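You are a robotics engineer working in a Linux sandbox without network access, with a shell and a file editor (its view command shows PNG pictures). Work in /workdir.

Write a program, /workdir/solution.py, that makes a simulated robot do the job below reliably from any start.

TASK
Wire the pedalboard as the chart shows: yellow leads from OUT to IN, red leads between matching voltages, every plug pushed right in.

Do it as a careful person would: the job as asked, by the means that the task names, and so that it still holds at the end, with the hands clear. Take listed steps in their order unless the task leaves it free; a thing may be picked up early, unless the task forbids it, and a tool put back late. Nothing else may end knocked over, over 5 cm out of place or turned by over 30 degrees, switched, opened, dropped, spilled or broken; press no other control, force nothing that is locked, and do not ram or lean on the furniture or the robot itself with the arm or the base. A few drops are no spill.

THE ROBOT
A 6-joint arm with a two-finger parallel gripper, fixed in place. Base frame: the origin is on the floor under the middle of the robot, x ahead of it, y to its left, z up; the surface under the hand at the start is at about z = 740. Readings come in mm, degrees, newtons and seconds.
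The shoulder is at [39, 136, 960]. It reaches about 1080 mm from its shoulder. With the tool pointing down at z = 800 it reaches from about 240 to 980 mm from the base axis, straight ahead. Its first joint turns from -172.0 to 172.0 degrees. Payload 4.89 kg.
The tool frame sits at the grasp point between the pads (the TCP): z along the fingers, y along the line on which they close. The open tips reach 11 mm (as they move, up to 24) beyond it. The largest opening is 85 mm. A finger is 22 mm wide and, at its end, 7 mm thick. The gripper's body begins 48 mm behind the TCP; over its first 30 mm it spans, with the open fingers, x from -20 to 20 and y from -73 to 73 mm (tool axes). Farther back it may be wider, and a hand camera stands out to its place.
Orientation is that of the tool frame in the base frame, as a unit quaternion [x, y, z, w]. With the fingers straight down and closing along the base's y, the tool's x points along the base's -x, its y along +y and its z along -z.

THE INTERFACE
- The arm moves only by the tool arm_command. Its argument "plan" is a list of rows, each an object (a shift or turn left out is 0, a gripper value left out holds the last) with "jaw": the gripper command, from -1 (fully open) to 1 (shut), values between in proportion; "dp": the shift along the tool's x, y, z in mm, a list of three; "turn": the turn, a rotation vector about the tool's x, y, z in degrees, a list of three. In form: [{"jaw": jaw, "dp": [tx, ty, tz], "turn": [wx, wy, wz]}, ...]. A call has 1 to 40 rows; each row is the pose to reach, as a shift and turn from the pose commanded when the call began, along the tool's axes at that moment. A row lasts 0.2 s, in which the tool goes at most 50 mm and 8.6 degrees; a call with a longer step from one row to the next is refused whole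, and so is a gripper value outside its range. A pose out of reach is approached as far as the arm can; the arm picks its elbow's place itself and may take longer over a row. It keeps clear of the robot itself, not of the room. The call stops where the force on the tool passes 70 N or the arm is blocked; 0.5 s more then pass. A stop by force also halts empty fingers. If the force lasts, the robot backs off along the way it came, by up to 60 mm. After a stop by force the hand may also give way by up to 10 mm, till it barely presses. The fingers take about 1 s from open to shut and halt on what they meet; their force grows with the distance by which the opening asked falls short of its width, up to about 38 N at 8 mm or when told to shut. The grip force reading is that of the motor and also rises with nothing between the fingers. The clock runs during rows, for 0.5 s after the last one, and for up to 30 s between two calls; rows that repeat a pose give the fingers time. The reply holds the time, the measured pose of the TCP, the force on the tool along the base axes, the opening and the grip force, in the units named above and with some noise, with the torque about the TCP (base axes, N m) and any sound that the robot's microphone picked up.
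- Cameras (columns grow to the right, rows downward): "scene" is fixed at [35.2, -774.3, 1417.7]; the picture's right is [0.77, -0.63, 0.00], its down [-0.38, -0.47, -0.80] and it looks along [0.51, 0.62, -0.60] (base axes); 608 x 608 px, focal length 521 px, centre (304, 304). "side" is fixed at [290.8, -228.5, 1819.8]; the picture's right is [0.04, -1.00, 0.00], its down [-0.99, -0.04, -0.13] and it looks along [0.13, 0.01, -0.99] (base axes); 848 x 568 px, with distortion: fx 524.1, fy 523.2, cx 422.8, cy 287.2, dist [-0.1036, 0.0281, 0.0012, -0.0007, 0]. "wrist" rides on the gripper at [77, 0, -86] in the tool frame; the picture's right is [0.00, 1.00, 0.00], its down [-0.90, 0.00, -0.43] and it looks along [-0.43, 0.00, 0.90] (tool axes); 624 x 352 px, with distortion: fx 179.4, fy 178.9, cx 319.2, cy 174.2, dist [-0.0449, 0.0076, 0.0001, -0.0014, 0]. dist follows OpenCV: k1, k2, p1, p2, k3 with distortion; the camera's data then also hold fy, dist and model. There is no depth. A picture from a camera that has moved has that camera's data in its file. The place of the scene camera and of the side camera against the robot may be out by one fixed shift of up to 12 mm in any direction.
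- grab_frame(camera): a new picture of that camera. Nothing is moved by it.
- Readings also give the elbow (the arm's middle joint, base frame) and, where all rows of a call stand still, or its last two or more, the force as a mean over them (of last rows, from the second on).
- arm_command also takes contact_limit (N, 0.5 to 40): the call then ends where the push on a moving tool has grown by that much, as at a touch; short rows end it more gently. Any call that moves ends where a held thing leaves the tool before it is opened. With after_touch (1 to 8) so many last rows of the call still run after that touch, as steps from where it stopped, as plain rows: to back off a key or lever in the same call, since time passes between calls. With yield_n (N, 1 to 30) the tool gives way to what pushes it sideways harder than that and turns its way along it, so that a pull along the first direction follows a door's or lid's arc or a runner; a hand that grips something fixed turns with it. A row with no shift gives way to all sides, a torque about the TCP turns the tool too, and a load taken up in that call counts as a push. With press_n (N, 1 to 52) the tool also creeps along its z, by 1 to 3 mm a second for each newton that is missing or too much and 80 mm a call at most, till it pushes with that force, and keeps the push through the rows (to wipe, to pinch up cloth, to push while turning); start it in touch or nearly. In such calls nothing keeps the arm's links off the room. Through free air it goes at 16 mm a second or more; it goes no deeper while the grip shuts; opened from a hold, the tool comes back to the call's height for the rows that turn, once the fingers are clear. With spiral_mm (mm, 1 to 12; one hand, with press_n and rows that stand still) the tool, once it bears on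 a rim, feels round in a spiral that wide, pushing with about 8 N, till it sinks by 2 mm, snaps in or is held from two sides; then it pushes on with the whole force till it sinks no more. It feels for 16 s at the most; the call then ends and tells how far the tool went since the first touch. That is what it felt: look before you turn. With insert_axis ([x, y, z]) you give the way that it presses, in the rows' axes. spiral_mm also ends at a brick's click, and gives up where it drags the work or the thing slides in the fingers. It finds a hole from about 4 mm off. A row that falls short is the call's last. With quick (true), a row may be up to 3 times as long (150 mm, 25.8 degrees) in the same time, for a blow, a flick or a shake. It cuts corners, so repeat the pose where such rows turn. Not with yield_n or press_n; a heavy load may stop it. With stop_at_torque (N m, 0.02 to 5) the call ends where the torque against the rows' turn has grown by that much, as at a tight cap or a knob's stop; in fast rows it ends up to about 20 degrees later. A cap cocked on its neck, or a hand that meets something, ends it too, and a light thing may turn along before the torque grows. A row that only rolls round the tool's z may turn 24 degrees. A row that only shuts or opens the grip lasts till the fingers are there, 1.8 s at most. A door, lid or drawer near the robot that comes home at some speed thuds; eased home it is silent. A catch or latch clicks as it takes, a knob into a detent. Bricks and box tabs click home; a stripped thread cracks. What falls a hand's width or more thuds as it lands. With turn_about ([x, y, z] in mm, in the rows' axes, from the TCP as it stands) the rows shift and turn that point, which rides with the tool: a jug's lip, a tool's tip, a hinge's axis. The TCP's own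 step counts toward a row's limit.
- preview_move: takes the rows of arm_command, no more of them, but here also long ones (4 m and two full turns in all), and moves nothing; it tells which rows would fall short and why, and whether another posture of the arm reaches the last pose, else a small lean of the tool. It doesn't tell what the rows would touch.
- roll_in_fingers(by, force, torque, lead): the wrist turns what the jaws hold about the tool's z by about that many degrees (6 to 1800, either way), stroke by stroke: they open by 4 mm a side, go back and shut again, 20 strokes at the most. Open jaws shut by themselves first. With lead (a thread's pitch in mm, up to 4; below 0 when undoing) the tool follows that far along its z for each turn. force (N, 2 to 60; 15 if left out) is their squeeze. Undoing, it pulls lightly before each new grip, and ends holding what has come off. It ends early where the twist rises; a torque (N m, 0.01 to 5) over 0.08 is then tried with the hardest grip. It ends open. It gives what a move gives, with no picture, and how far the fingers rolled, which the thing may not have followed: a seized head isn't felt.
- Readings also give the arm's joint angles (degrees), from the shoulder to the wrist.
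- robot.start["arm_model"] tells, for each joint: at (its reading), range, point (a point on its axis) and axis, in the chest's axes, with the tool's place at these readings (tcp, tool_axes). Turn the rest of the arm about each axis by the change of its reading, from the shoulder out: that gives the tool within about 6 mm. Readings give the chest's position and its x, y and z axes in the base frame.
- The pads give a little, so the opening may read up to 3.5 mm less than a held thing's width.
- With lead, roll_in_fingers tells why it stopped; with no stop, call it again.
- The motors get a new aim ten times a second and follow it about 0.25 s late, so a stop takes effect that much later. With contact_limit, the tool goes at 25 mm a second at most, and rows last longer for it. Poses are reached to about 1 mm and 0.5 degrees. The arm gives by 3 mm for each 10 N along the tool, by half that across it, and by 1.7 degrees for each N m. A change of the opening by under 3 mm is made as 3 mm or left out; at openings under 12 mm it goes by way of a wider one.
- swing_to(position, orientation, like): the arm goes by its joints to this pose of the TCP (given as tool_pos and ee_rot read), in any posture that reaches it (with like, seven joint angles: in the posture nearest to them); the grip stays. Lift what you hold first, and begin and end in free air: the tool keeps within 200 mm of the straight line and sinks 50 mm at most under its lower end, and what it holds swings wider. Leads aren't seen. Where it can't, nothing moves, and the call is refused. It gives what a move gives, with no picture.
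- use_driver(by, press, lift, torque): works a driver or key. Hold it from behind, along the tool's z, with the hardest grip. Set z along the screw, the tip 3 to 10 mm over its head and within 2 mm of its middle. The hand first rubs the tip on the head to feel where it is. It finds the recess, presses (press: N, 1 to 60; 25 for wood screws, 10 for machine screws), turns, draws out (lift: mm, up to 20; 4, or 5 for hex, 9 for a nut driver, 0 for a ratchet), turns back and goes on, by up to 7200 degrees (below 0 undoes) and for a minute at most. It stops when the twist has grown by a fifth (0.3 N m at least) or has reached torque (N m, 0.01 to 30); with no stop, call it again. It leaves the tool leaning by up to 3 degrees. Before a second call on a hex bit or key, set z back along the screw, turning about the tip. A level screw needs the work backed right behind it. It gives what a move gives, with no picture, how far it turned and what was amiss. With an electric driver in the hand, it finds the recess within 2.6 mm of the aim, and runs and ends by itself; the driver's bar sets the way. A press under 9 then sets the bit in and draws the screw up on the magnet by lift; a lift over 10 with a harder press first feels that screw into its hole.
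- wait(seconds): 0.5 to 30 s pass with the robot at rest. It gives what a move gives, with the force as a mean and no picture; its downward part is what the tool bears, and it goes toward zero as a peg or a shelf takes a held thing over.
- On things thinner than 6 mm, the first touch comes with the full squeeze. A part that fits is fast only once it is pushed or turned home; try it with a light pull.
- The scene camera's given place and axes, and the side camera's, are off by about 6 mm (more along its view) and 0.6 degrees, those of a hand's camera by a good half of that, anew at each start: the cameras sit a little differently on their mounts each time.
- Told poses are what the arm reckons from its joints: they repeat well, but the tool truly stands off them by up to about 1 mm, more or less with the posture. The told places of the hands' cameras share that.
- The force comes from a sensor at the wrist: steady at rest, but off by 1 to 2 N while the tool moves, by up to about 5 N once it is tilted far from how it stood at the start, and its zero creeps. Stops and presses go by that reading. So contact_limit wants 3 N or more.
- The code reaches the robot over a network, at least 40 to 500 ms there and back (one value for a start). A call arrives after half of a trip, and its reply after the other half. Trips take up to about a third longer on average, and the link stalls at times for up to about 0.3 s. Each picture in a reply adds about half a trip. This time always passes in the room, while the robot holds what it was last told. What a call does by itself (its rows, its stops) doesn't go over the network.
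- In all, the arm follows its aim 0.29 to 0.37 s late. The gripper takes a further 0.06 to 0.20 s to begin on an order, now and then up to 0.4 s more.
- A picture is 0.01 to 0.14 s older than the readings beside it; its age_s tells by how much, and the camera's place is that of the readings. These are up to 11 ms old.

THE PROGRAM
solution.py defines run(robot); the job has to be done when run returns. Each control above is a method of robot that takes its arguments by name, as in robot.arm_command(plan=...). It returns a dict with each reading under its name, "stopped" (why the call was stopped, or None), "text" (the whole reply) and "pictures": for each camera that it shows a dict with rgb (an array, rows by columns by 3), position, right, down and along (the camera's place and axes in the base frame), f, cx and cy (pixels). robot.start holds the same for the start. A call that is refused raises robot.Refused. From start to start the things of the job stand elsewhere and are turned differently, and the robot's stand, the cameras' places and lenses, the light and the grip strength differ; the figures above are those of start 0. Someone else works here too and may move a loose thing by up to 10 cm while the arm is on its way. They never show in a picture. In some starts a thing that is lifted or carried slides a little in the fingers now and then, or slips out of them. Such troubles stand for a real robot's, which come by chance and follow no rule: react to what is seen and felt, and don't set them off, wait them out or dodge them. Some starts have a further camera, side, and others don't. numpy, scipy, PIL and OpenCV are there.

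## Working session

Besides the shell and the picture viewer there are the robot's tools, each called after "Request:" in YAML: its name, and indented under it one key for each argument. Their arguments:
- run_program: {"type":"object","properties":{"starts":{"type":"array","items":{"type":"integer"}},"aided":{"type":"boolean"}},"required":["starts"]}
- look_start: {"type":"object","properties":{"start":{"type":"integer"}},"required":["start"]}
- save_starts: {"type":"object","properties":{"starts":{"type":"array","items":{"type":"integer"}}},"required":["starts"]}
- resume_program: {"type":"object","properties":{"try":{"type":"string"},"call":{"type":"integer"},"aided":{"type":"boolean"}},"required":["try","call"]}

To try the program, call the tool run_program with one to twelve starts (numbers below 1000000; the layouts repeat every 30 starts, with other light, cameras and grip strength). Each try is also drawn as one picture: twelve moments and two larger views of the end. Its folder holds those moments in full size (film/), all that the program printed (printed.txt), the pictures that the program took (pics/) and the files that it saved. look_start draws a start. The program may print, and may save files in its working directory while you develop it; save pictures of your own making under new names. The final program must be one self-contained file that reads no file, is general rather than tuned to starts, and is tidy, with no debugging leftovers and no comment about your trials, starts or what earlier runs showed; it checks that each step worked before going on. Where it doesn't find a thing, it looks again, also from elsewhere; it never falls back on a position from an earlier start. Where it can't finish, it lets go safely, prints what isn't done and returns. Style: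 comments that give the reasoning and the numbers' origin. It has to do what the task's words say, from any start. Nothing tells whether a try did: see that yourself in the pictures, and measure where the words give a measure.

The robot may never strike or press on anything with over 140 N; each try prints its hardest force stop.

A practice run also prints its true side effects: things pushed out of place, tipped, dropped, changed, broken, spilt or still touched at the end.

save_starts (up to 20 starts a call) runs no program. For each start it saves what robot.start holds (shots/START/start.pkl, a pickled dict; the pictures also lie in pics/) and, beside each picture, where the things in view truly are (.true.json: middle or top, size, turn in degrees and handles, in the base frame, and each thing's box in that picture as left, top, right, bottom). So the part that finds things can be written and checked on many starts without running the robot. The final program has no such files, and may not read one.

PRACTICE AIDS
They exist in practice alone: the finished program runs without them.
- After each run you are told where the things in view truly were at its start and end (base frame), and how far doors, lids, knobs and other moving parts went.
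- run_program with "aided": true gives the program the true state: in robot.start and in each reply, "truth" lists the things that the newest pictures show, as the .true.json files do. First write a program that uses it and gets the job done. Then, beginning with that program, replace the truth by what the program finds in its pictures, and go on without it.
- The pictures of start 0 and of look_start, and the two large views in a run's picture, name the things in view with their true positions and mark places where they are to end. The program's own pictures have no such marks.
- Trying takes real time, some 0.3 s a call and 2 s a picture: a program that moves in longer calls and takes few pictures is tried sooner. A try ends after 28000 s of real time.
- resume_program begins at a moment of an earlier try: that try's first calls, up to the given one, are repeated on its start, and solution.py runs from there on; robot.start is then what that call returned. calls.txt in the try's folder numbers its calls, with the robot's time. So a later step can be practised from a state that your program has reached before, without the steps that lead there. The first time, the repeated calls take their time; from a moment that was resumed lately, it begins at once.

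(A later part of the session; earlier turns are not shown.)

View /workdir/v/a.jpg

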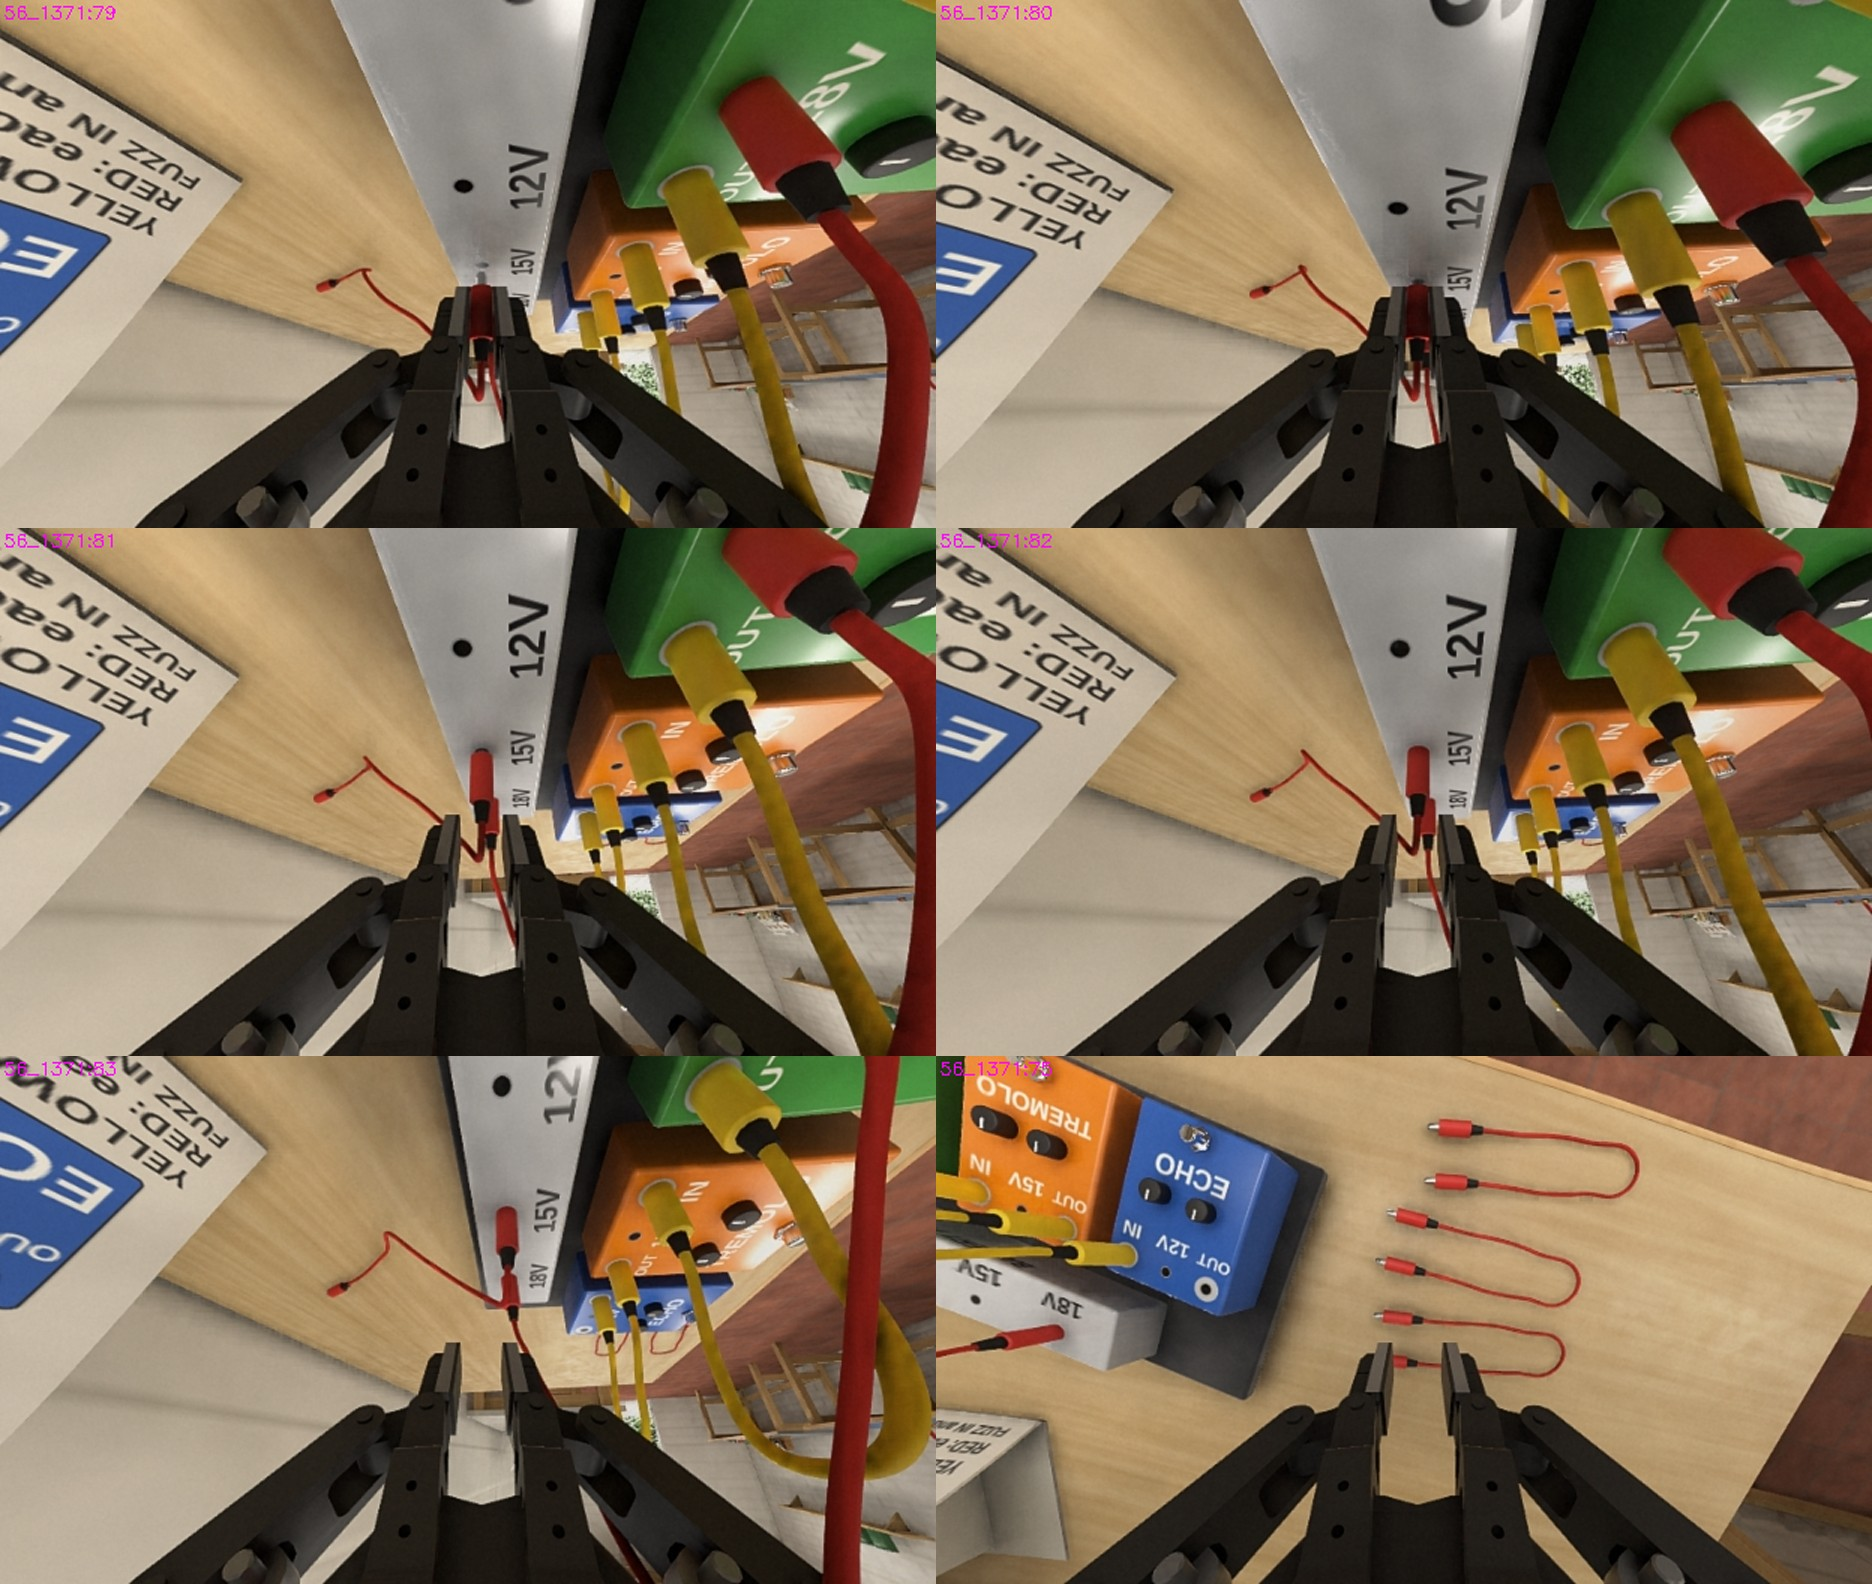

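View /workdir/runs/056_start1371/film.png

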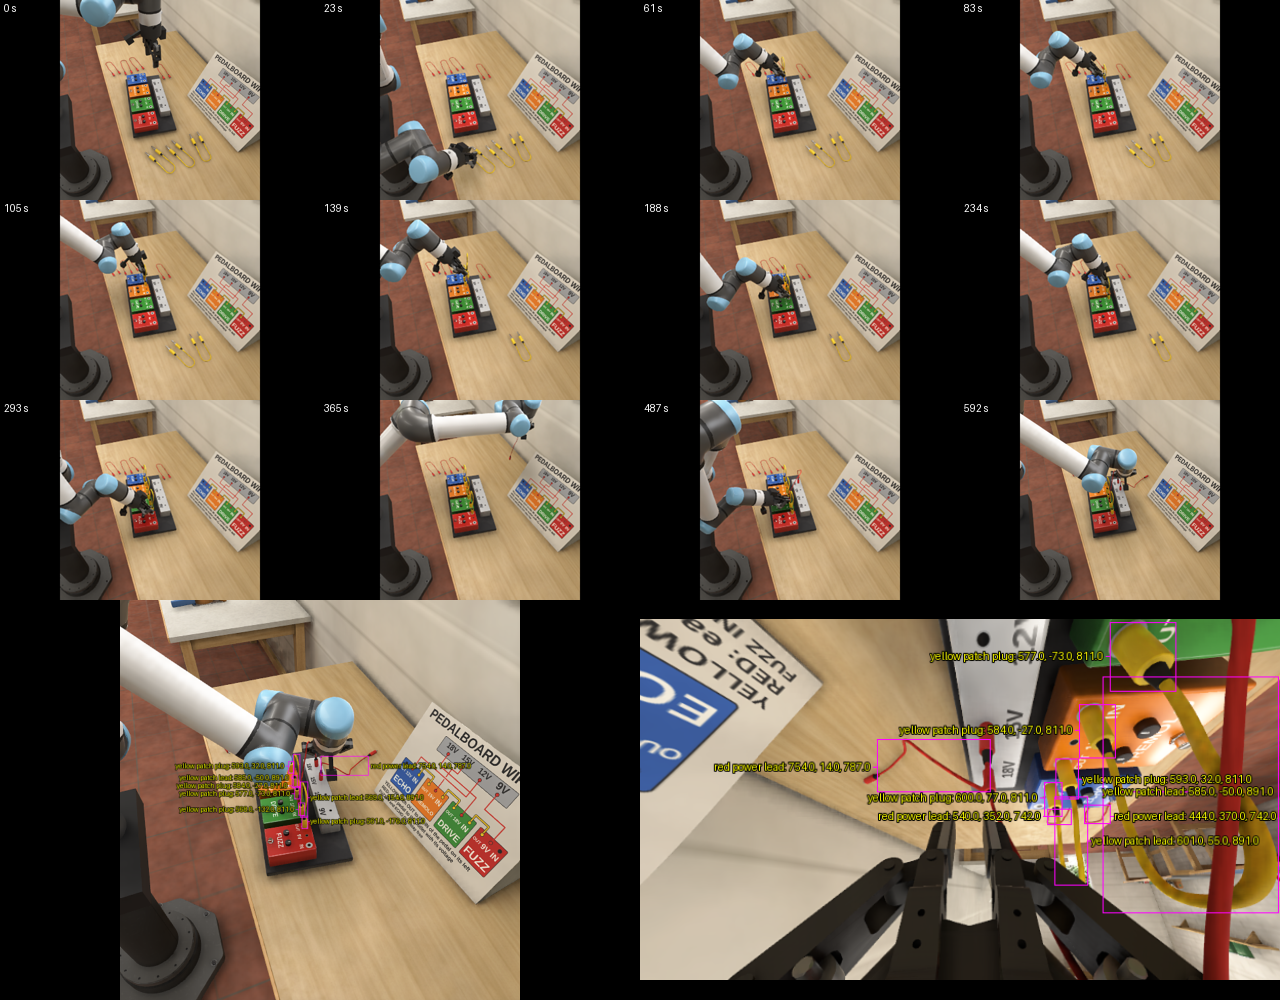

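```bash
cd /workdir && ls && wc -l src/*.py && grep -v "^   t\|^   k\|RESYNC" runs/056_start1371/log.txt | tail -60
```

```text
__pycache__
boards.pkl
build.sh
cam.py
d_body.py
d_cont.py
d_force.py
d_hop.py
d_lay.py
d_none.py
d_res.py
d_roll.py
d_seat.py
d_survey.py
d_x.py
d_x1362.py
dl.py
drops.pkl
e1.py
e2.py
e3.py
e4.py
e5.py
e6.py
ed.py
ev.py
fin.py
fp.py
holds.pkl
ks.py
leads.pkl
lg.py
lib0.py
lint.py
m.py
m2.py
m3.py
m4.py
mkres.py
mkres2.py
mont.py
o0.txt
o1.txt
pics
pre.py
pre104.py
pre1213.py
pre2.py
pre25.py
pre68.py
pre81.py
pre95.py
r_1353.py
r_1362.py
runs
shots
solution.py
solution_v14.py
src
src_v1
src_v10
src_v11
src_v12
src_v13
src_v13b
src_v14
src_v15
src_v2
src_v3
src_v4
src_v5
src_v6
src_v7
src_v9
st.sh
start0
t1.py
t10.py
t11.py
t12.py
t13.py
t14.py
t15.py
t16.py
t17.py
t18.py
t19.py
t2.py
t20.py
t21.py
t22.py
t23.py
t24.py
t25.py
t26.py
t27.py
t28.py
t29.py
t3.py
t30.py
t31.py
t32.py
t33.py
t34.py
t35.py
t36.py
t37.py
t38.py
t38b.py
t39.py
t4.py
t40.py
t41.py
t42.py
t43.py
t44.py
t45.py
t46.py
t47.py
t48.py
t49.py
t5.py
t50.py
t51.py
t52.py
t53.py
t54.py
t55.py
t56.py
t57.py
t6.py
t7.py
t8.py
t9.py
v
v_fp.png
   108 src/00_head.py
   230 src/10_board.py
   339 src/20_plugs.py
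   244 src/30_model.py
   359 src/35_plan.py
   108 src/40_arm.py
   951 src/50_job.py
    35 src/dev.py
  2374 total
FELT 2.6
STANDING DRIVE IN 0 0.125 0.0 0.96 
SCAN red -340 -40 ['(-313 -147 -59.5 az290 el0 q1.05)', '(-295 -107 -59.5 az279 el0 q1.04)', '(-318 -22 -59.5 az287 el0 q1.03)', '(-302 -65 -59.5 az279 el0 q1.03)', '(-330 18 -59.5 az287 el0 q1.03)', '(-298 -185 -59.5 az289 el0 q0.86)']
SCAN red -340 130 ['(-330 18 -59.5 az287 el0 q1.05)', '(-318 -22 -59.5 az287 el0 q1.04)', '(-201 177 -59.5 az279 el0 q1.04)', '(-194 136 -59.5 az279 el0 q1.04)', '(-302 -65 -59.5 az280 el0 q1.04)']
FIT 2 (-200 178 -60.9 az282 el-6 q1.01)
FIT 3 (-201 177 -59.9 az280 el-3 q1.03)
GRASP 17.5 [270.  54.  -0.] 36.0 True 
LAY (-187 297 -59.5 az24 el0 q1.00)
HOLD -0.125 
PROBE 0 0 1.5 [-0.1  0.7 -2.9] [-4.5  0.8  9.6]
PUSH 1.6 [-3.1  1.  14.9] False
PUSH 2.3 [-1.7  1.2 18.8] False
HOLD -0.375 
STANDING 18V 0 -5.625 0.3 0.99 
PRESS 6.9 0.0
PUSH 0.0 [-1.8  0.9  8.9] False
PUSH 0.0 [-1.7  1.2 17.3] False
PUSH 4.4 [-0.5  0.6 17.8] True
FELT 4.1
STANDING 18V 0 -1.125 -0.0 1.0 
SCAN red -187 297 ['(-223 297 -59.5 az13 el0 q1.04)']
FIT 2 (-223 297 -60.5 az12 el1 q1.03)
FIT 3 (-223 297 -60.7 az13 el0 q1.04)
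GRASP 2.0 [184.   0.  -0.] 90.0 False 
TURNED (-263 243 -58.5 az46 el0 q1.00)
SCAN red -263 243 ['(-265 241 -59.5 az29 el0 q1.04)']
FIT 2 (-265 242 -61.2 az28 el2 q1.03)
FIT 3 (-265 242 -60.9 az28 el1 q1.04)
GRASP 4.6 [20. 32.  0.] 58.0 True 
HOLD -0.375 
PROBE 0 0 2.1 [ 0.1  0.  -3.8] [ 0.3 -0.3  6.2]
PUSH 2.6 [ 0.9  0.  14.6] False
PUSH 4.8 [-1.7  0.9 13.9] False
PUSH 6.4 [-1.9  0.9 16.2] True
STANDING DRIVE DC 0 -0.625 0.0 1.05 
SCAN red -309 -85 ['(-313 -147 -59.5 az290 el0 q1.04)', '(-299 -186 -59.5 az290 el0 q1.04)', '(-295 -107 -59.5 az280 el0 q1.04)', '(-318 -23 -59.5 az287 el0 q1.03)', '(-302 -66 -59.5 az280 el0 q1.02)']
SCAN red -340 -40 ['(-313 -147 -59.5 az290 el0 q1.05)', '(-302 -66 -59.5 az279 el0 q1.04)', '(-295 -107 -59.5 az279 el0 q1.04)', '(-330 17 -59.5 az287 el0 q1.04)', '(-318 -22 -59.5 az287 el0 q1.03)']
FIT 2 (-330 18 -60.6 az285 el2 q1.04)
FIT 3 (-330 17 -60.3 az287 el1 q1.05)
GRASP 10.1 [278.  54.  -0.] 36.0 True 
LAY (-155 282 -59.5 az31 el0 q1.00)
HOLD -0.125 
PROBE 0 0 2.3 [-0.5 -0.1 -3.5] [-4.7  1.6  9.7]
PUSH 1.1 [-4.  -0.5 14.7] False
PUSH 2.1 [-1.1  1.2 19.1] False
HOLD -0.375 
STANDING 15V 0 -4.375 0.2 0.91 
PRESS 7.3 0.0
PUSH 0.0 [-1.7  1.2  8.3] False
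PUSH 0.1 [-2.2  2.  15.9] False
PUSH 3.8 [-1.3 -0.4 16.2] True
FELT 3.1
STANDING 15V 0 -0.875 -0.2 0.92 
FREE 0 0
FREE 100 180
FREE 70 90
FREE 70 270
FREE 100 135
FREE 100 225
FREE 70 0
```

```bash
cd /workdir && cat src/50_job.py | head -520
```

```text
# ---------------------------------------------------------------------------------------------
# Looking for things.
# ---------------------------------------------------------------------------------------------
# From 15 N on a cord drags the board. The force reading drifts by up to 5 N as the hand tilts.
TUG = 7.0               # N; the cord of a held plug has caught
SNAG = 12.0             # N; the hand has run into a cord


class Lookout:
    """Moves the arm about and finds the board and the plugs."""

    def __init__(self, robot):
        self.arm = Arm(robot)
        self.room = None
        self.held = None        # the plug between the fingers, in the tool frame
        self.started = set()    # sockets in which a plug was left standing, not yet right in
        self.loose = []         # the free plugs that were last seen on the table
        self.free_ends = {}     # socket of a lead that is half plugged in: where its other plug was left
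        self.turned = []        # where the present lead's free end has been laid to turn it
        self.scans = []         # views of the table, the newest last
        self.put = None         # the plug that was last put down, and a bonus for taking it again
        self.wary = 0           # on how many more routes the hand feels its way throughout

    def check(self, whole):
        """After a move: it has to have run to its end, and the plug has to be held still."""
        if self.held and self.arm.width < 2 * self.held.kind.radius - 4:
            self.held = None
            raise Setback('the plug slipped out of the fingers')
        if not whole:
            raise Setback(f'a move ended early ({self.arm.reading["stopped"]})')

    def move(self, *poses, **options):
        self.check(self.arm.move(*poses, **options))

    def travel(self, goal, anchor=None, hang=0.0, skip=(), via=(), settle=1):
        self.arm.resync()
        start, load = self.arm.pose, self.held and Load(self.held, anchor, hang)
        corners = plan_route(self.room, start, goal, max(self.arm.opening, 12.0), load, skip, via)
        if not corners:
            raise Setback('no free route')
        # Each corner is given twice, for the arm to catch up; a hanging plug wants a gentle pace.
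        way = [start, *[corner for corner in corners[:-1] for _ in range(2)], *[goal] * (1 + settle)]
        positions, rots = interpolate(way, 30.0 if self.held else 45.0)
        # Among loops of cord the hand feels its way.
        among = (self.room.tangle(positions, rots) > 0) | (self.wary > 0)
        among |= np.append(self.room.tangle(*start) > 0, among[:-1])
        self.wary -= 1
        for rows in np.split(np.arange(len(among)), np.flatnonzero(np.diff(among)) + 1):
            if not among[rows[0]]:
                self.check(self.arm.follow(positions[rows], rots[rows]))
            elif not self.arm.follow(positions[rows], rots[rows], contact_limit=SNAG):
                self.wary = 3
                self.retrace(way)
                if not self.held:
                    self.work_free()
                raise Setback('the hand has run into a cord')

    def retrace(self, way):
        """From where the tool has stopped on a way, back to its beginning."""
        positions, rots = interpolate([way[0], *way], 20.0)
        here = np.argmin(np.linalg.norm(positions - self.arm.pose[0], axis=1)
                         + 50 * np.linalg.norm(rots - self.arm.pose[1], axis=(1, 2)))
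        self.move(*list(zip(positions, rots))[here::-1], settle=1)

    def work_free(self):
        """Takes the empty hand up out of the loops of cord. One that lies over the camera holds it
        down; then the hand slips out sideways first, best with the fingers leading."""
        arm, room, held_down = self.arm, self.room, False
        start = arm.pose
        if room.tangle(*start) <= 0:
            return
        for reach, turn in ((0, 0), (100, 180), (70, 90), (70, 270), (100, 135), (100, 225), (70, 0)):
            low = shifted(start, -0.15 * reach * UP)
            out = shifted(low, reach * (heading(hand_angles(*start)[0] + turn) + 0.3 * UP))
            way = [start, low, out, shifted(out, max(room.board.origin[2] + 190 - out[0][2], 0.0) * UP)]
            if np.isfinite(route_cost(room, way, arm.opening)):
                log('FREE', reach, turn)  # DEV
                if arm.move(*way[1:], step=20.0, contact_limit=TUG):
                    return
                self.retrace(way)
                held_down = True
        if held_down:
            raise Caught('the hand is caught in a cord')

    def back_off(self, *shifts):
        """Moves the empty hand away from what it has let go of, without tearing at any cord."""
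        start = self.arm.pose
        way = [shifted(start, shift) for shift in shifts]
        if not self.arm.move(*way, step=20.0, contact_limit=TUG):
            self.work_free()

    def look_at(self, target, distance, wish, earlier=()):
        """The view that scores most by wish(sights), at least 25 degrees off the earlier views."""
        def score(sights):
            same = [sights @ unit(target - view.position) > np.cos(np.radians(25)) for view in earlier]
            return wish(sights) - 5.0 * np.sum(same, 0)

        pose = plan_view(self.room, target, distance, self.arm.opening, self.arm.pose, score)
        if pose is None:
            raise Setback('no viewpoint')
        self.travel(pose)
        return self.arm.look()

    def look_down_at(self, target, distance, earlier=()):
        return self.look_at(target, distance, lambda sights: -3 * sights[:, 2], earlier)

    def look_across(self, plug, earlier):
        """A close view from the side that adds most to an earlier view of the plug."""
        before = unit(plug.middle - earlier.position)
        return self.look_at(plug.middle, 150.0, lambda sights: 1.5 * np.abs(np.cross(sights, plug.axis) @ before),
                            [earlier])

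    def locate_board(self):
        """Finds the board and the chart, and calibrates the hand camera on the board's sockets."""
        arm = self.arm
        views = [arm.view(picture, camera) for camera, picture in arm.robot.start['pictures'].items()]
        lookouts = [(np.array([480.0, y, 1100.0]), hand_rotation(180.0, -20.0)) for y in (-100, 150, -350)]
        for lookout in lookouts:
            board, quality = find_board(views)
            if quality > 0.55:
                self.room = Room(board, find_chart(views, board)[0])
                close = []
                # From the front, the right, steeply and the left: u, v, distance, azimuth, pitch.
                for u, v, distance, azimuth, pitch in ((0, 20, 230, 180, 10), (70, 10, 190, 115, 25),
                                                       (0, 10, 175, 180, -25), (-70, 10, 190, 245, 25)):
                    pose = viewpoint(board.to_base([u, v, 0]), distance, board.facing + azimuth, pitch)
                    with suppress(Setback):
                        self.travel(pose)
                        close.append(arm.look())
                board, correction, sightings, misfit = calibrate(close, board)
                log('CAL', board.origin.round(1), round(board.facing, 1), correction.round(1), sightings, round(misfit, 2))  # DEV
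                if sightings >= 20 and misfit < 0.4:
                    self.room.board, arm.correction = board, correction
                    arm.gains = white_balance(close, board)
                    return
            arm.shift(max(1100.0 - arm.pose[0][2], 0.0) * UP)
            arm.move(lookout, settle=1)
            views = [arm.look(), arm.look('scene')]
        raise Setback('the pedalboard was not found')

    def relocate_board(self):
        """Follows a board that has been pushed, by the jacks at its two ends, which stay open."""
        room, ends = self.room, ('ECHO OUT', 'FUZZ IN')
        views = [self.look_down_at(room.board.socket(name), 260.0) for name in ends]
        x, y, z = room.board.origin
        span = np.arange(-120.0, 121.0, 12.0)
        rough = find_pattern(views, board_pattern(), z, x + span, y + span, room.board.facing + span[::2] / 5)[0]
        names = [name for name in SOCKETS if name not in room.seated and name not in self.started]
        # The colours alone place it up to 10 mm off. Where sockets say no better, it has stayed.
        guesses = [room.board, *(Frame(rough.origin + by, rough.facing) for by in grid((0, -8, 8), (0, -8, 8), (0,)))]
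        board, agreeing = max((follow_board(views, guess, names) for guess in guesses), key=lambda fit: fit[1])
        log('BOARD AT', (board.origin - room.board.origin).round(1), round(board.facing - room.board.facing, 2), agreeing, (rough.origin - board.origin).round(1))  # DEV
        if agreeing >= 2 and max(np.linalg.norm(board.socket(name) - room.board.socket(name)) for name in ends) > 1.5:
            room.board = board

    def scan_table(self, kind, u, v):
        """Looks down at this part of the table: {each plug that lies there: its views}."""
        board, height = self.room.board, kind.radius - BOARD_HEIGHT
        view = self.look_down_at(board.to_base([u, v, height]), 240.0)
        self.scans = [*self.scans[-7:], view]
        points = board.to_base(box_points((u - 190, v - 190, height), (u + 190, v + 190, height), 2.5))
        points = points[self.room.distance(points) > 3]
        plugs = [plug for plug in find_plugs([view], kind, points, True) if self.in_plain_sight(view, plug)]
        log('SCAN', kind.colour, round(u), round(v), [show(self.room, p) for p in plugs])  # DEV
        return {plug: [view] for plug in plugs}

    def in_plain_sight(self, view, plug):
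        """False for what is seen on the board or the chart, and only seems to lie on the table."""
        line = plug.middle + np.linspace(0.03, 0.9, 40)[:, None] * (view.position - plug.middle)
        return self.room.distance(line).min() > 0

    def scan_board(self, kind, u, v):
        """The same for a part of the board, where a plug may lie or lean any way, so it takes two views."""
        room, views = self.room, []
        for _ in range(2):
            views.append(self.look_down_at(room.board.to_base([u, v, 10]), 235.0, views))
        points = room.board.to_base(box_points((u - 120, v - 120, -58), (u + 120, v + 120, 60), 3.5))
        points = points[blob_response(views, kind, points) > 0.2]
        plugs = [plug for plug in find_plugs(views, kind, points[room.distance(points) > 3], False, 4)
                 if room.distance(plug.middle[None])[0] > 2
                 and all(np.linalg.norm((plug.middle - room.board.socket(name))[:2]) > 11 for name in room.seated)]
        log('BOARD', kind.colour, round(u), round(v), [show(room, p) for p in plugs])  # DEV
        return {plug: views for plug in plugs}

    def scan(self, kind, u, v):
        return (self.scan_board if abs(u) < 215 and abs(v) < 110 else self.scan_table)(kind, u, v)

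    def find_lead(self, kind, name, count):
        """Of count leads that are not plugged in anywhere, the plug that is easiest to take to
        this socket, and its views."""
        side = 1 if kind is YELLOW else -1
        # First on the side of the board where this colour is kept, then on it, and all round it.
        places = [(side * u, v) for u, v in (
            (340, -40), (340, 130), (290, -200), (300, 260), (500, 60), (470, -130), (130, 0), (-130, 0), (0, 0),
            (110, -190), (-110, -190), (130, 200), (-130, 200), (-340, -40), (-340, 130), (-290, -200))]
        known = [plug.middle for plug in self.loose if plug.kind is kind]
        last, bonus = self.put if self.put and self.put[0].kind is kind else (None, 0.0)
        recent = ([last.middle] if last else []) + ([np.mean(known, 0)] if known else [])
        found = {}
        for index, place in enumerate([*(self.room.board.to_local(point)[:2] for point in recent), *places]):
            with suppress(Setback):
                seen = self.scan(kind, *place)
                found.update({plug: views for plug, views in seen.items() if plug.quality > 0.65
                              and all(apart(plug, other) for other in found) and not self.maybe_tied(plug, seen)})
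            if len(found) >= 2 * count or (found and index > len(recent)):
                self.loose, choices = list(found), {}
                for plug, views in found.items():
                    grasp = plan_grasp(self.room, plug, name, self.others(plug), views)
                    # The rearmost red ones go first, which clears the table where free ends are laid.
                    rear = 0.03 * self.room.board.to_local(plug.middle)[1] * (kind is RED)
                    if grasp:
                        choices[plug] = grasp.score + 25 * min(plug.quality, 1.0) + rear + 50 * grasp.direct
                    elif index and (plan_spreading(self.room, plug, self.others(plug), views)
                                    or plan_sliding(self.room, plug, self.others(plug))):
                        choices[plug] = min(self.room.distance(plug.middle[None])[0], 40.0) - 200
                if choices and last:
                    nearest = min(found, key=lambda plug: np.linalg.norm(plug.middle - last.middle))
                    if nearest in choices and np.linalg.norm(nearest.middle - last.middle) < 50:
                        choices[nearest] += bonus
                if choices:
                    plug = max(choices, key=choices.get)
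                    return plug, found[plug]
        raise Setback(f'no free {kind.colour} lead was found')

    def maybe_tied(self, plug, seen):
        """Whether this plug could be the free end of a lead that is half plugged in. That may lie
        well off the place where it was left, but has no other plug of those seen at its side."""
        alone = not any(paired(plug, other) for other in seen)
        return any(not apart(plug, end) or alone and np.linalg.norm(plug.middle - end.middle) < 120
                   for end in self.free_ends.values())

    def find_free_end(self, first, second):
        """The other plug of the lead that is in the first socket, and its views."""
        room, kind = self.room, self.room.seated[first]
        guess = self.free_ends.get(first) or room.plug_in(second, kind).moved(20 * UP)
        anchor = room.plug_in(first, kind).tail
        u = SOCKETS[first][0]
        around = [(u, 0), (u - 90, 30), (u + 90, 30), (np.copysign(300, u), 0), (u, 190), (u, -170)]
        for place in [room.board.to_local(guess.middle)[:2], *around]:
            found = {}
            with suppress(Setback):
                found = self.scan(kind, *place)

            def doubt(plug):
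                # Leads that haven't been used lie where they lay.
                old = any(not apart(plug, other) and plug.axis @ other.axis > 0.9 for other in self.loose)
                return (min(np.linalg.norm(plug.middle - guess.middle), 100) + 20 * (1 - plug.axis @ guess.axis)
                        + 150 * old + 70 * any(paired(plug, other) for other in found)
< truncated lines 249-251 >
...or) < kind.cord and doubt(plug) < 150]
            if near:
                plug = self.free_ends[first] = min(near, key=doubt)
                self.loose = [other for other in found if other is not plug] or self.loose
                return plug, found[plug]
        raise Setback(f'the free end of the lead in {first} was not found')

    def others(self, plug):
        return [other for other in self.loose if apart(plug, other)]

    def refit(self, views, plug, reach):
        """The plug as all these views show it; taken to lie flat where it nearly does."""
        found = find_plugs(views, plug.kind, plug.middle + box_points([-reach] * 3, [reach] * 3, 2.0), False, 1)
        fitted = max([fit_free(views, plug), *found], key=lambda p: p.quality)
        if fitted.quality < 0.55 or np.linalg.norm(fitted.middle - plug.middle) > 2 * reach:
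            log('LOST', show(self.room, plug), show(self.room, fitted))  # DEV
            raise Setback('the plug is not where it was')
        flat = self.room.table + plug.kind.radius
        log('FIT', len(views), show(self.room, fitted))  # DEV
        if fitted.middle[2] < flat + 1.5 and fitted.axis[2] > -0.06:      # only its cord can tip it, tail up
            level = Plug(plug.kind, np.append(fitted.middle[:2], flat), unit(fitted.axis * (1, 1, 0)))
            fitted = fit_lying(views, level)
        return fitted


# ---------------------------------------------------------------------------------------------
# Handling plugs.
# ---------------------------------------------------------------------------------------------
PECKS = ((0, 0), (-2.5, 0), (2.5, 0), (-5, 0), (0, 2.2), (0, -2.2), (5, 0))     # a hole takes a pin 1.5 mm off
STIFFNESS = 2.9         # N for each mm that the arm is asked past a contact
GRIP_PUSH = 18.0        # N; from about 21 N on a barrel slides through the pads
MOST_PUSH = 55.0        # N; a push fit takes 45 N at most
BOOT = 4.5              # the fingers read more than this on a boot, less on a cord
LEANS = (0.0, 6.0, -6.0, 12.0, -12.0)       # of a patch plug that stands loose in its jack
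FLUSH = 1.5             # from close by, the camera measures a plug's height to about 1 mm
PROUD = FLUSH + 1.5     # a latch already holds a little short of the stop
LOOSE = PROUD + 1.5     # from farther off, a plug's height is measured less well


class Handler(Lookout):
    """Takes plugs, puts them down and plugs them in."""

    def ease_to(self, pose):
        """The last few mm to a pose close to something hard. At speed a touch would be a blow."""
        if not self.arm.move(pose, step=5.0, settle=1, contact_limit=8.0):
            if np.linalg.norm(self.arm.measured[0] - pose[0]) > 3.0:
                self.room.barred.append(pose)
                raise Setback('something is in the way')

    def pick(self, plug, views, name, wish=None, skip=()):
        """Takes a plug that these views show, after measuring it from close by.

        Returns where it was, and whether it is held in a way that it can be put into this socket.
        """
        arm, room = self.arm, self.room
        arm.opening, lying = work_opening(plug.kind), plug.middle[2] < room.table + 20
        grasp = plan_grasp(room, plug, name, self.others(plug), views, wish, skip)
        if grasp and lying and len(views) < 2:
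            views = [*views, self.look_across(plug, views[0])]
            plug = self.refit(views, plug, 8.0)
            grasp = plan_grasp(room, plug, name, self.others(plug), views, wish, skip)
        if grasp:
            self.travel(shifted(grasp.pose, grasp.approach), skip=skip)
            views = [*views, arm.look()]
            plug = self.refit(views, plug, 5.0)
            grasp = plan_grasp(room, plug, name, self.others(plug), views, azimuth_of(grasp.pose[1][:, 0]), skip)
        if not grasp:
            if lying and not self.spread(plug, views):
                self.slide_out(plug)
            raise Setback('there was no room to take the plug')
        self.shut_on(plug, grasp, skip)
        self.loose = self.others(plug)
        return plug, grasp.direct

    def spread(self, plug, views):
        """Parts the plugs of a patch lead by opening the fingers between its cords, as one of them
        can't be slid without the other. False if it doesn't lie that way."""
        arm, pose = self.arm, plan_spreading(self.room, plug, self.others(plug), views)
        if pose is None:
            return False
        arm.opening = 0.0
        self.travel(shifted(pose, APPROACH * UP))
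        arm.resync()
        self.move(shifted(pose, 15 * UP), step=20.0)
        self.ease_to(pose)
        arm.look()  # DEV
        arm.grip(SPREAD)
        self.move(pose, settle=25)      # the cord takes some seconds to keep a new shape
        arm.look()  # DEV
        arm.grip(SPREAD / 2)
        self.back_off(APPROACH * UP)
        log('SPREAD', show(self.room, plug))  # DEV
        return True

    def slide_out(self, plug):
        """Makes room for the fingers beside a plug, by sliding it lengthwise under one fingertip.

        A finger that is pushed down between two barrels jams, and a plug that is rolled aside
        is rolled back by its cord.
        """
        arm, room = self.arm, self.room
        way = plan_sliding(room, plug, self.others(plug), not all(apart(plug, end) for end in self.free_ends.values()))
        if way is None:
            return
        arm.opening = SLIDING
        self.travel(shifted(way[0], 50 * UP))
        near = find_plugs([arm.look()], plug.kind, plug.middle + box_points((-12, -12, 0), (12, 12, 0), 2.0), True, 2)
        miss = min([other.middle - plug.middle for other in near], key=np.linalg.norm, default=np.full(3, 99.0))
        log('SLIDE', show(room, plug), [show(room, p) for p in near], ((way[-1][0] - way[0][0]) @ room.board.rot).round(1))  # DEV
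        if np.linalg.norm(miss) > 8:
            raise Setback('the plug is not where it was')
        way = [shifted(pose, miss) for pose in way]
        arm.resync()
        self.move(shifted(way[0], 10 * UP), way[0], step=10.0, settle=1)
        self.move(*[way[0]] * 5, *way, step=4.0, settle=1, press_n=4.0)
        arm.look()  # DEV
        self.move(shifted(way[-1], 40 * UP), step=10.0)

    def shut_on(self, plug, grasp, skip):
        arm, kind = self.arm, plug.kind
        log('GRASP', round(grasp.score, 1), hand_angles(*grasp.pose).round(), np.degrees(np.arccos(plug.axis @ grasp.pose[1][:, 2])).round(), grasp.direct, true_miss(self, plug))  # DEV
        if np.linalg.norm(grasp.pose[0] + grasp.approach - arm.pose[0]) > 10:
            self.travel(shifted(grasp.pose, grasp.approach), skip=skip)
        arm.resync()
        self.move(shifted(grasp.pose, grasp.approach / 3), step=20.0)
        self.ease_to(grasp.pose)
        held, arm.tare = plug.to_tool(arm.measured), arm.force
        arm.grip(0.0)
        if abs(arm.width - 2 * kind.radius) > 1.5:
            raise Setback(f'the fingers shut to {arm.width:.0f} mm')
        # The pads have centred the plug and turned it into their plane.
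        self.held = Plug(kind, held.middle * (1, 0, 1), unit(held.axis * (1, 0, 1)))

    def let_go(self):
        """Opens the fingers a little, and rises clear of what they held."""
        self.held = None
        self.arm.grip(work_opening(YELLOW))
        self.back_off(20 * UP, 30 * UP - 25 * self.arm.pose[1][:, 2])

    def draw_clear(self):
        """The plate stands on feet, and a cord that has slipped under it would lift the board.
        So a plug whose cord lies close to it is first drawn away along the table."""
        room, start = self.room, self.arm.pose
        plug = self.held.to_base(start)
        cord = plug.tail - np.linspace(0, 60, 5)[:, None] * plug.axis
        if plug.middle[2] < room.table + 15 and room.board_distance(cord).min() < 10:
            away = room.board.rot @ unit(room.board.to_local(plug.middle) * (1, 2, 0))      # it is half as deep as wide
            way = [start, shifted(start, 20 * away + 15 * UP), shifted(start, 70 * away + 25 * UP)]
            log('DRAW', route_cost(room, way, 12.0, Load(self.held)))  # DEV
            if np.isfinite(route_cost(room, way, 12.0, Load(self.held))):
                self.arm.move(*way[1:], step=10.0, contact_limit=TUG)
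            self.wary = max(self.wary, 1)

    def carry_lead(self, goal, settle):
        """Lifts a whole lead by the plug that is held until it hangs free, then takes it to the goal."""
        room, hang = self.room, self.held.kind.hang
        self.draw_clear()
        here = self.arm.pose[0]
        beneath = room.board.origin[2] if room.board_distance(np.append(here[:2], 790.0)) < 20 else room.table
        via = [np.append(here[:2], max(here[2], beneath + hang + 45))]
        sides = np.sign(room.board.to_local([here, goal[0]])[:, 0])
        if self.held.kind is RED and sides[0] != sides[1]:
            # To the far side it goes in front of the sockets, where nothing stands high.
            via += [room.board.to_base([230 * side, -60, hang + 50]) for side in sides]
        if self.free_ends:      # it might be one of those, or lie under one's cord
            self.wary = max(self.wary, 1)
        self.travel(goal, hang=hang, via=via, settle=settle)

    def put_down(self, name, bonus):
        """Lays the lead that is held where it is easy to take to this socket. The bonus counts for
        taking it by the same plug again."""
        way = plan_put_down(self.room, self.held, name, self.arm.pose[0], self.loose, self.scans)
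        if way is None:
            raise Setback('no room to put the lead down')
        self.carry_lead(way[0], 3)
        self.move(way[1], step=15.0)
        with suppress(Setback):     # a plug that has turned in the fingers touches early
            self.ease_to(way[2])
        self.loose.append(self.held.to_base(self.arm.measured))
        self.put = self.loose[-1], bonus
        log('PUT', show(self.room, self.loose[-1]))  # DEV
        self.let_go()

    def check_hold(self):
        """Follows a plug that has slid along in the fingers, unless a cord hides it. Returns the view."""
        view, plug = self.arm.look(), self.held.to_base(self.arm.measured)
        offset = axial_offset(view, plug)
        log('HOLD', offset, in_hand(self))  # DEV
        if offset is not None:
            self.held = self.held.moved(offset * self.held.axis)
        else:
            frame = axes(plug.axis, view.position - plug.tail)
            boot = plug.tail + grid((0.65 * plug.kind.radius,), (-1.2, 0, 1.2), range(2, 8)) @ frame.T
            if clutter([view], boot).max() < 0.5:
                raise Setback('the plug sits askew in the fingers')
        return view

    def lean_at(self, name, wish, spread=75):
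        lean = plan_lean(self.room, self.held, name, wish, spread)
        if lean is None:
            raise Setback(f'no room for the hand at {name}')
        return lean.azimuth

    def over(self, name, lean, height):
        """The pose with the held plug's pin this high over a socket."""
        return upright_pose(self.held, self.room.board.socket(name) + (self.held.kind.pin + height) * UP, lean)

    def pin_offset(self, name):
        """From a socket's mouth to the tip of the held plug, by the arm's readings."""
        return self.held.to_base(self.arm.measured).tip - self.room.board.socket(name)

    def standing_in(self, view, name, kind, tilts=(0.0,)):
        """The plug that stands in this socket, right in or not, if the view shows one. One that is
        only started may lean to the side a little: tilts are the angles to try."""
        home, mouth = self.room.plug_in(name, kind), self.room.board.socket(name)
        across = unit(np.cross(UP, view.position - mouth))
        for tilt in np.radians(tilts):
            axis = np.sin(tilt) * across - np.cos(tilt) * UP
            plug = Plug(kind, mouth - kind.barrel / 2 * axis, axis)
            offset = axial_offset(view, plug, kind.pin + 4)
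            if offset is not None:
                plug = plug.moved(offset * axis)
                fitted = fit_plug([view], plug, across[None], across[None])
                log('STANDING', name, round(np.degrees(tilt)), offset, ((fitted.tip - plug.tip) @ across).round(1), round(fitted.quality, 2), true_miss(self, plug))  # DEV
                if offset > -0.88 * kind.pin and np.linalg.norm(fitted.tip - plug.tip) < 3:
                    return home.moved(-offset * UP)
        return None

    def find_hole(self, name, lean):
        """Starts the pin in its socket. On the rim it doesn't sink under a second, harder push.

        Then it tries next to that, first along the hand's lean, where the pads don't centre a plug.
        It is lifted for each try, as dragging it would turn it in the fingers.
        """
        arm = self.arm
        arm.resync()
        for along, aside in PECKS:
            off = along * heading(lean) + aside * heading(lean + 90.0)
            hover, touch, push = (shifted(self.over(name, lean, height), off) for height in (HOVER, -2.5, -6.0))
            arm.tare, arm.snapped = arm.force, False
            self.move(hover, touch, step=8.0, settle=1)
            before = arm.measured[0][2]
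            self.move(push, step=8.0, settle=1)
            log('PROBE', along, aside, round(before - arm.measured[0][2], 1), self.pin_offset(name).round(1), arm.load.round(1))  # DEV
            # What it has just sunk and how deep it is add up to 2.4 mm at most on the rim, to 3.2 in a hole.
            if before - arm.measured[0][2] - self.pin_offset(name)[2] > 2.8:
                return
            self.move(hover, step=8.0, settle=2)
            self.check_hold()
        raise Setback(f'the pin did not find {name}')

    def push_down(self, most, longest):
        """Pushes in steps of at most longest, until the plug snaps home or bears the most force."""
        arm, start = self.arm, self.arm.measured[0][2]
        for _ in range(30):
            missing = (GRIP_PUSH if arm.snapped else most) - arm.load[2]
            if missing < 3 or arm.width < BOOT or start - arm.measured[0][2] > YELLOW.pin:
                break
            # A side load jams the pin, so the hand gives way to it: the arm takes 7 N for a mm.
            step = arm.load * (1, 1, 0) / 7 - min(missing / STIFFNESS + 1, longest) * UP
            whole = arm.move(shifted(arm.pose, step), settle=2)
            if arm.snapped and not whole:       # one that had jammed goes home with a jolt
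                arm.resync()
                return
            self.check(whole)
            log('PUSH', round(start - arm.measured[0][2], 1), arm.load.round(1), arm.snapped)  # DEV
        self.move(shifted(arm.pose, max(arm.load[2], 0.0) / STIFFNESS * UP), settle=1)

    def push_in(self, name, exit_way=(), tries=2):
        """Pushes in the held plug, whose pin is started in this socket, lets go and backs off: by the
```

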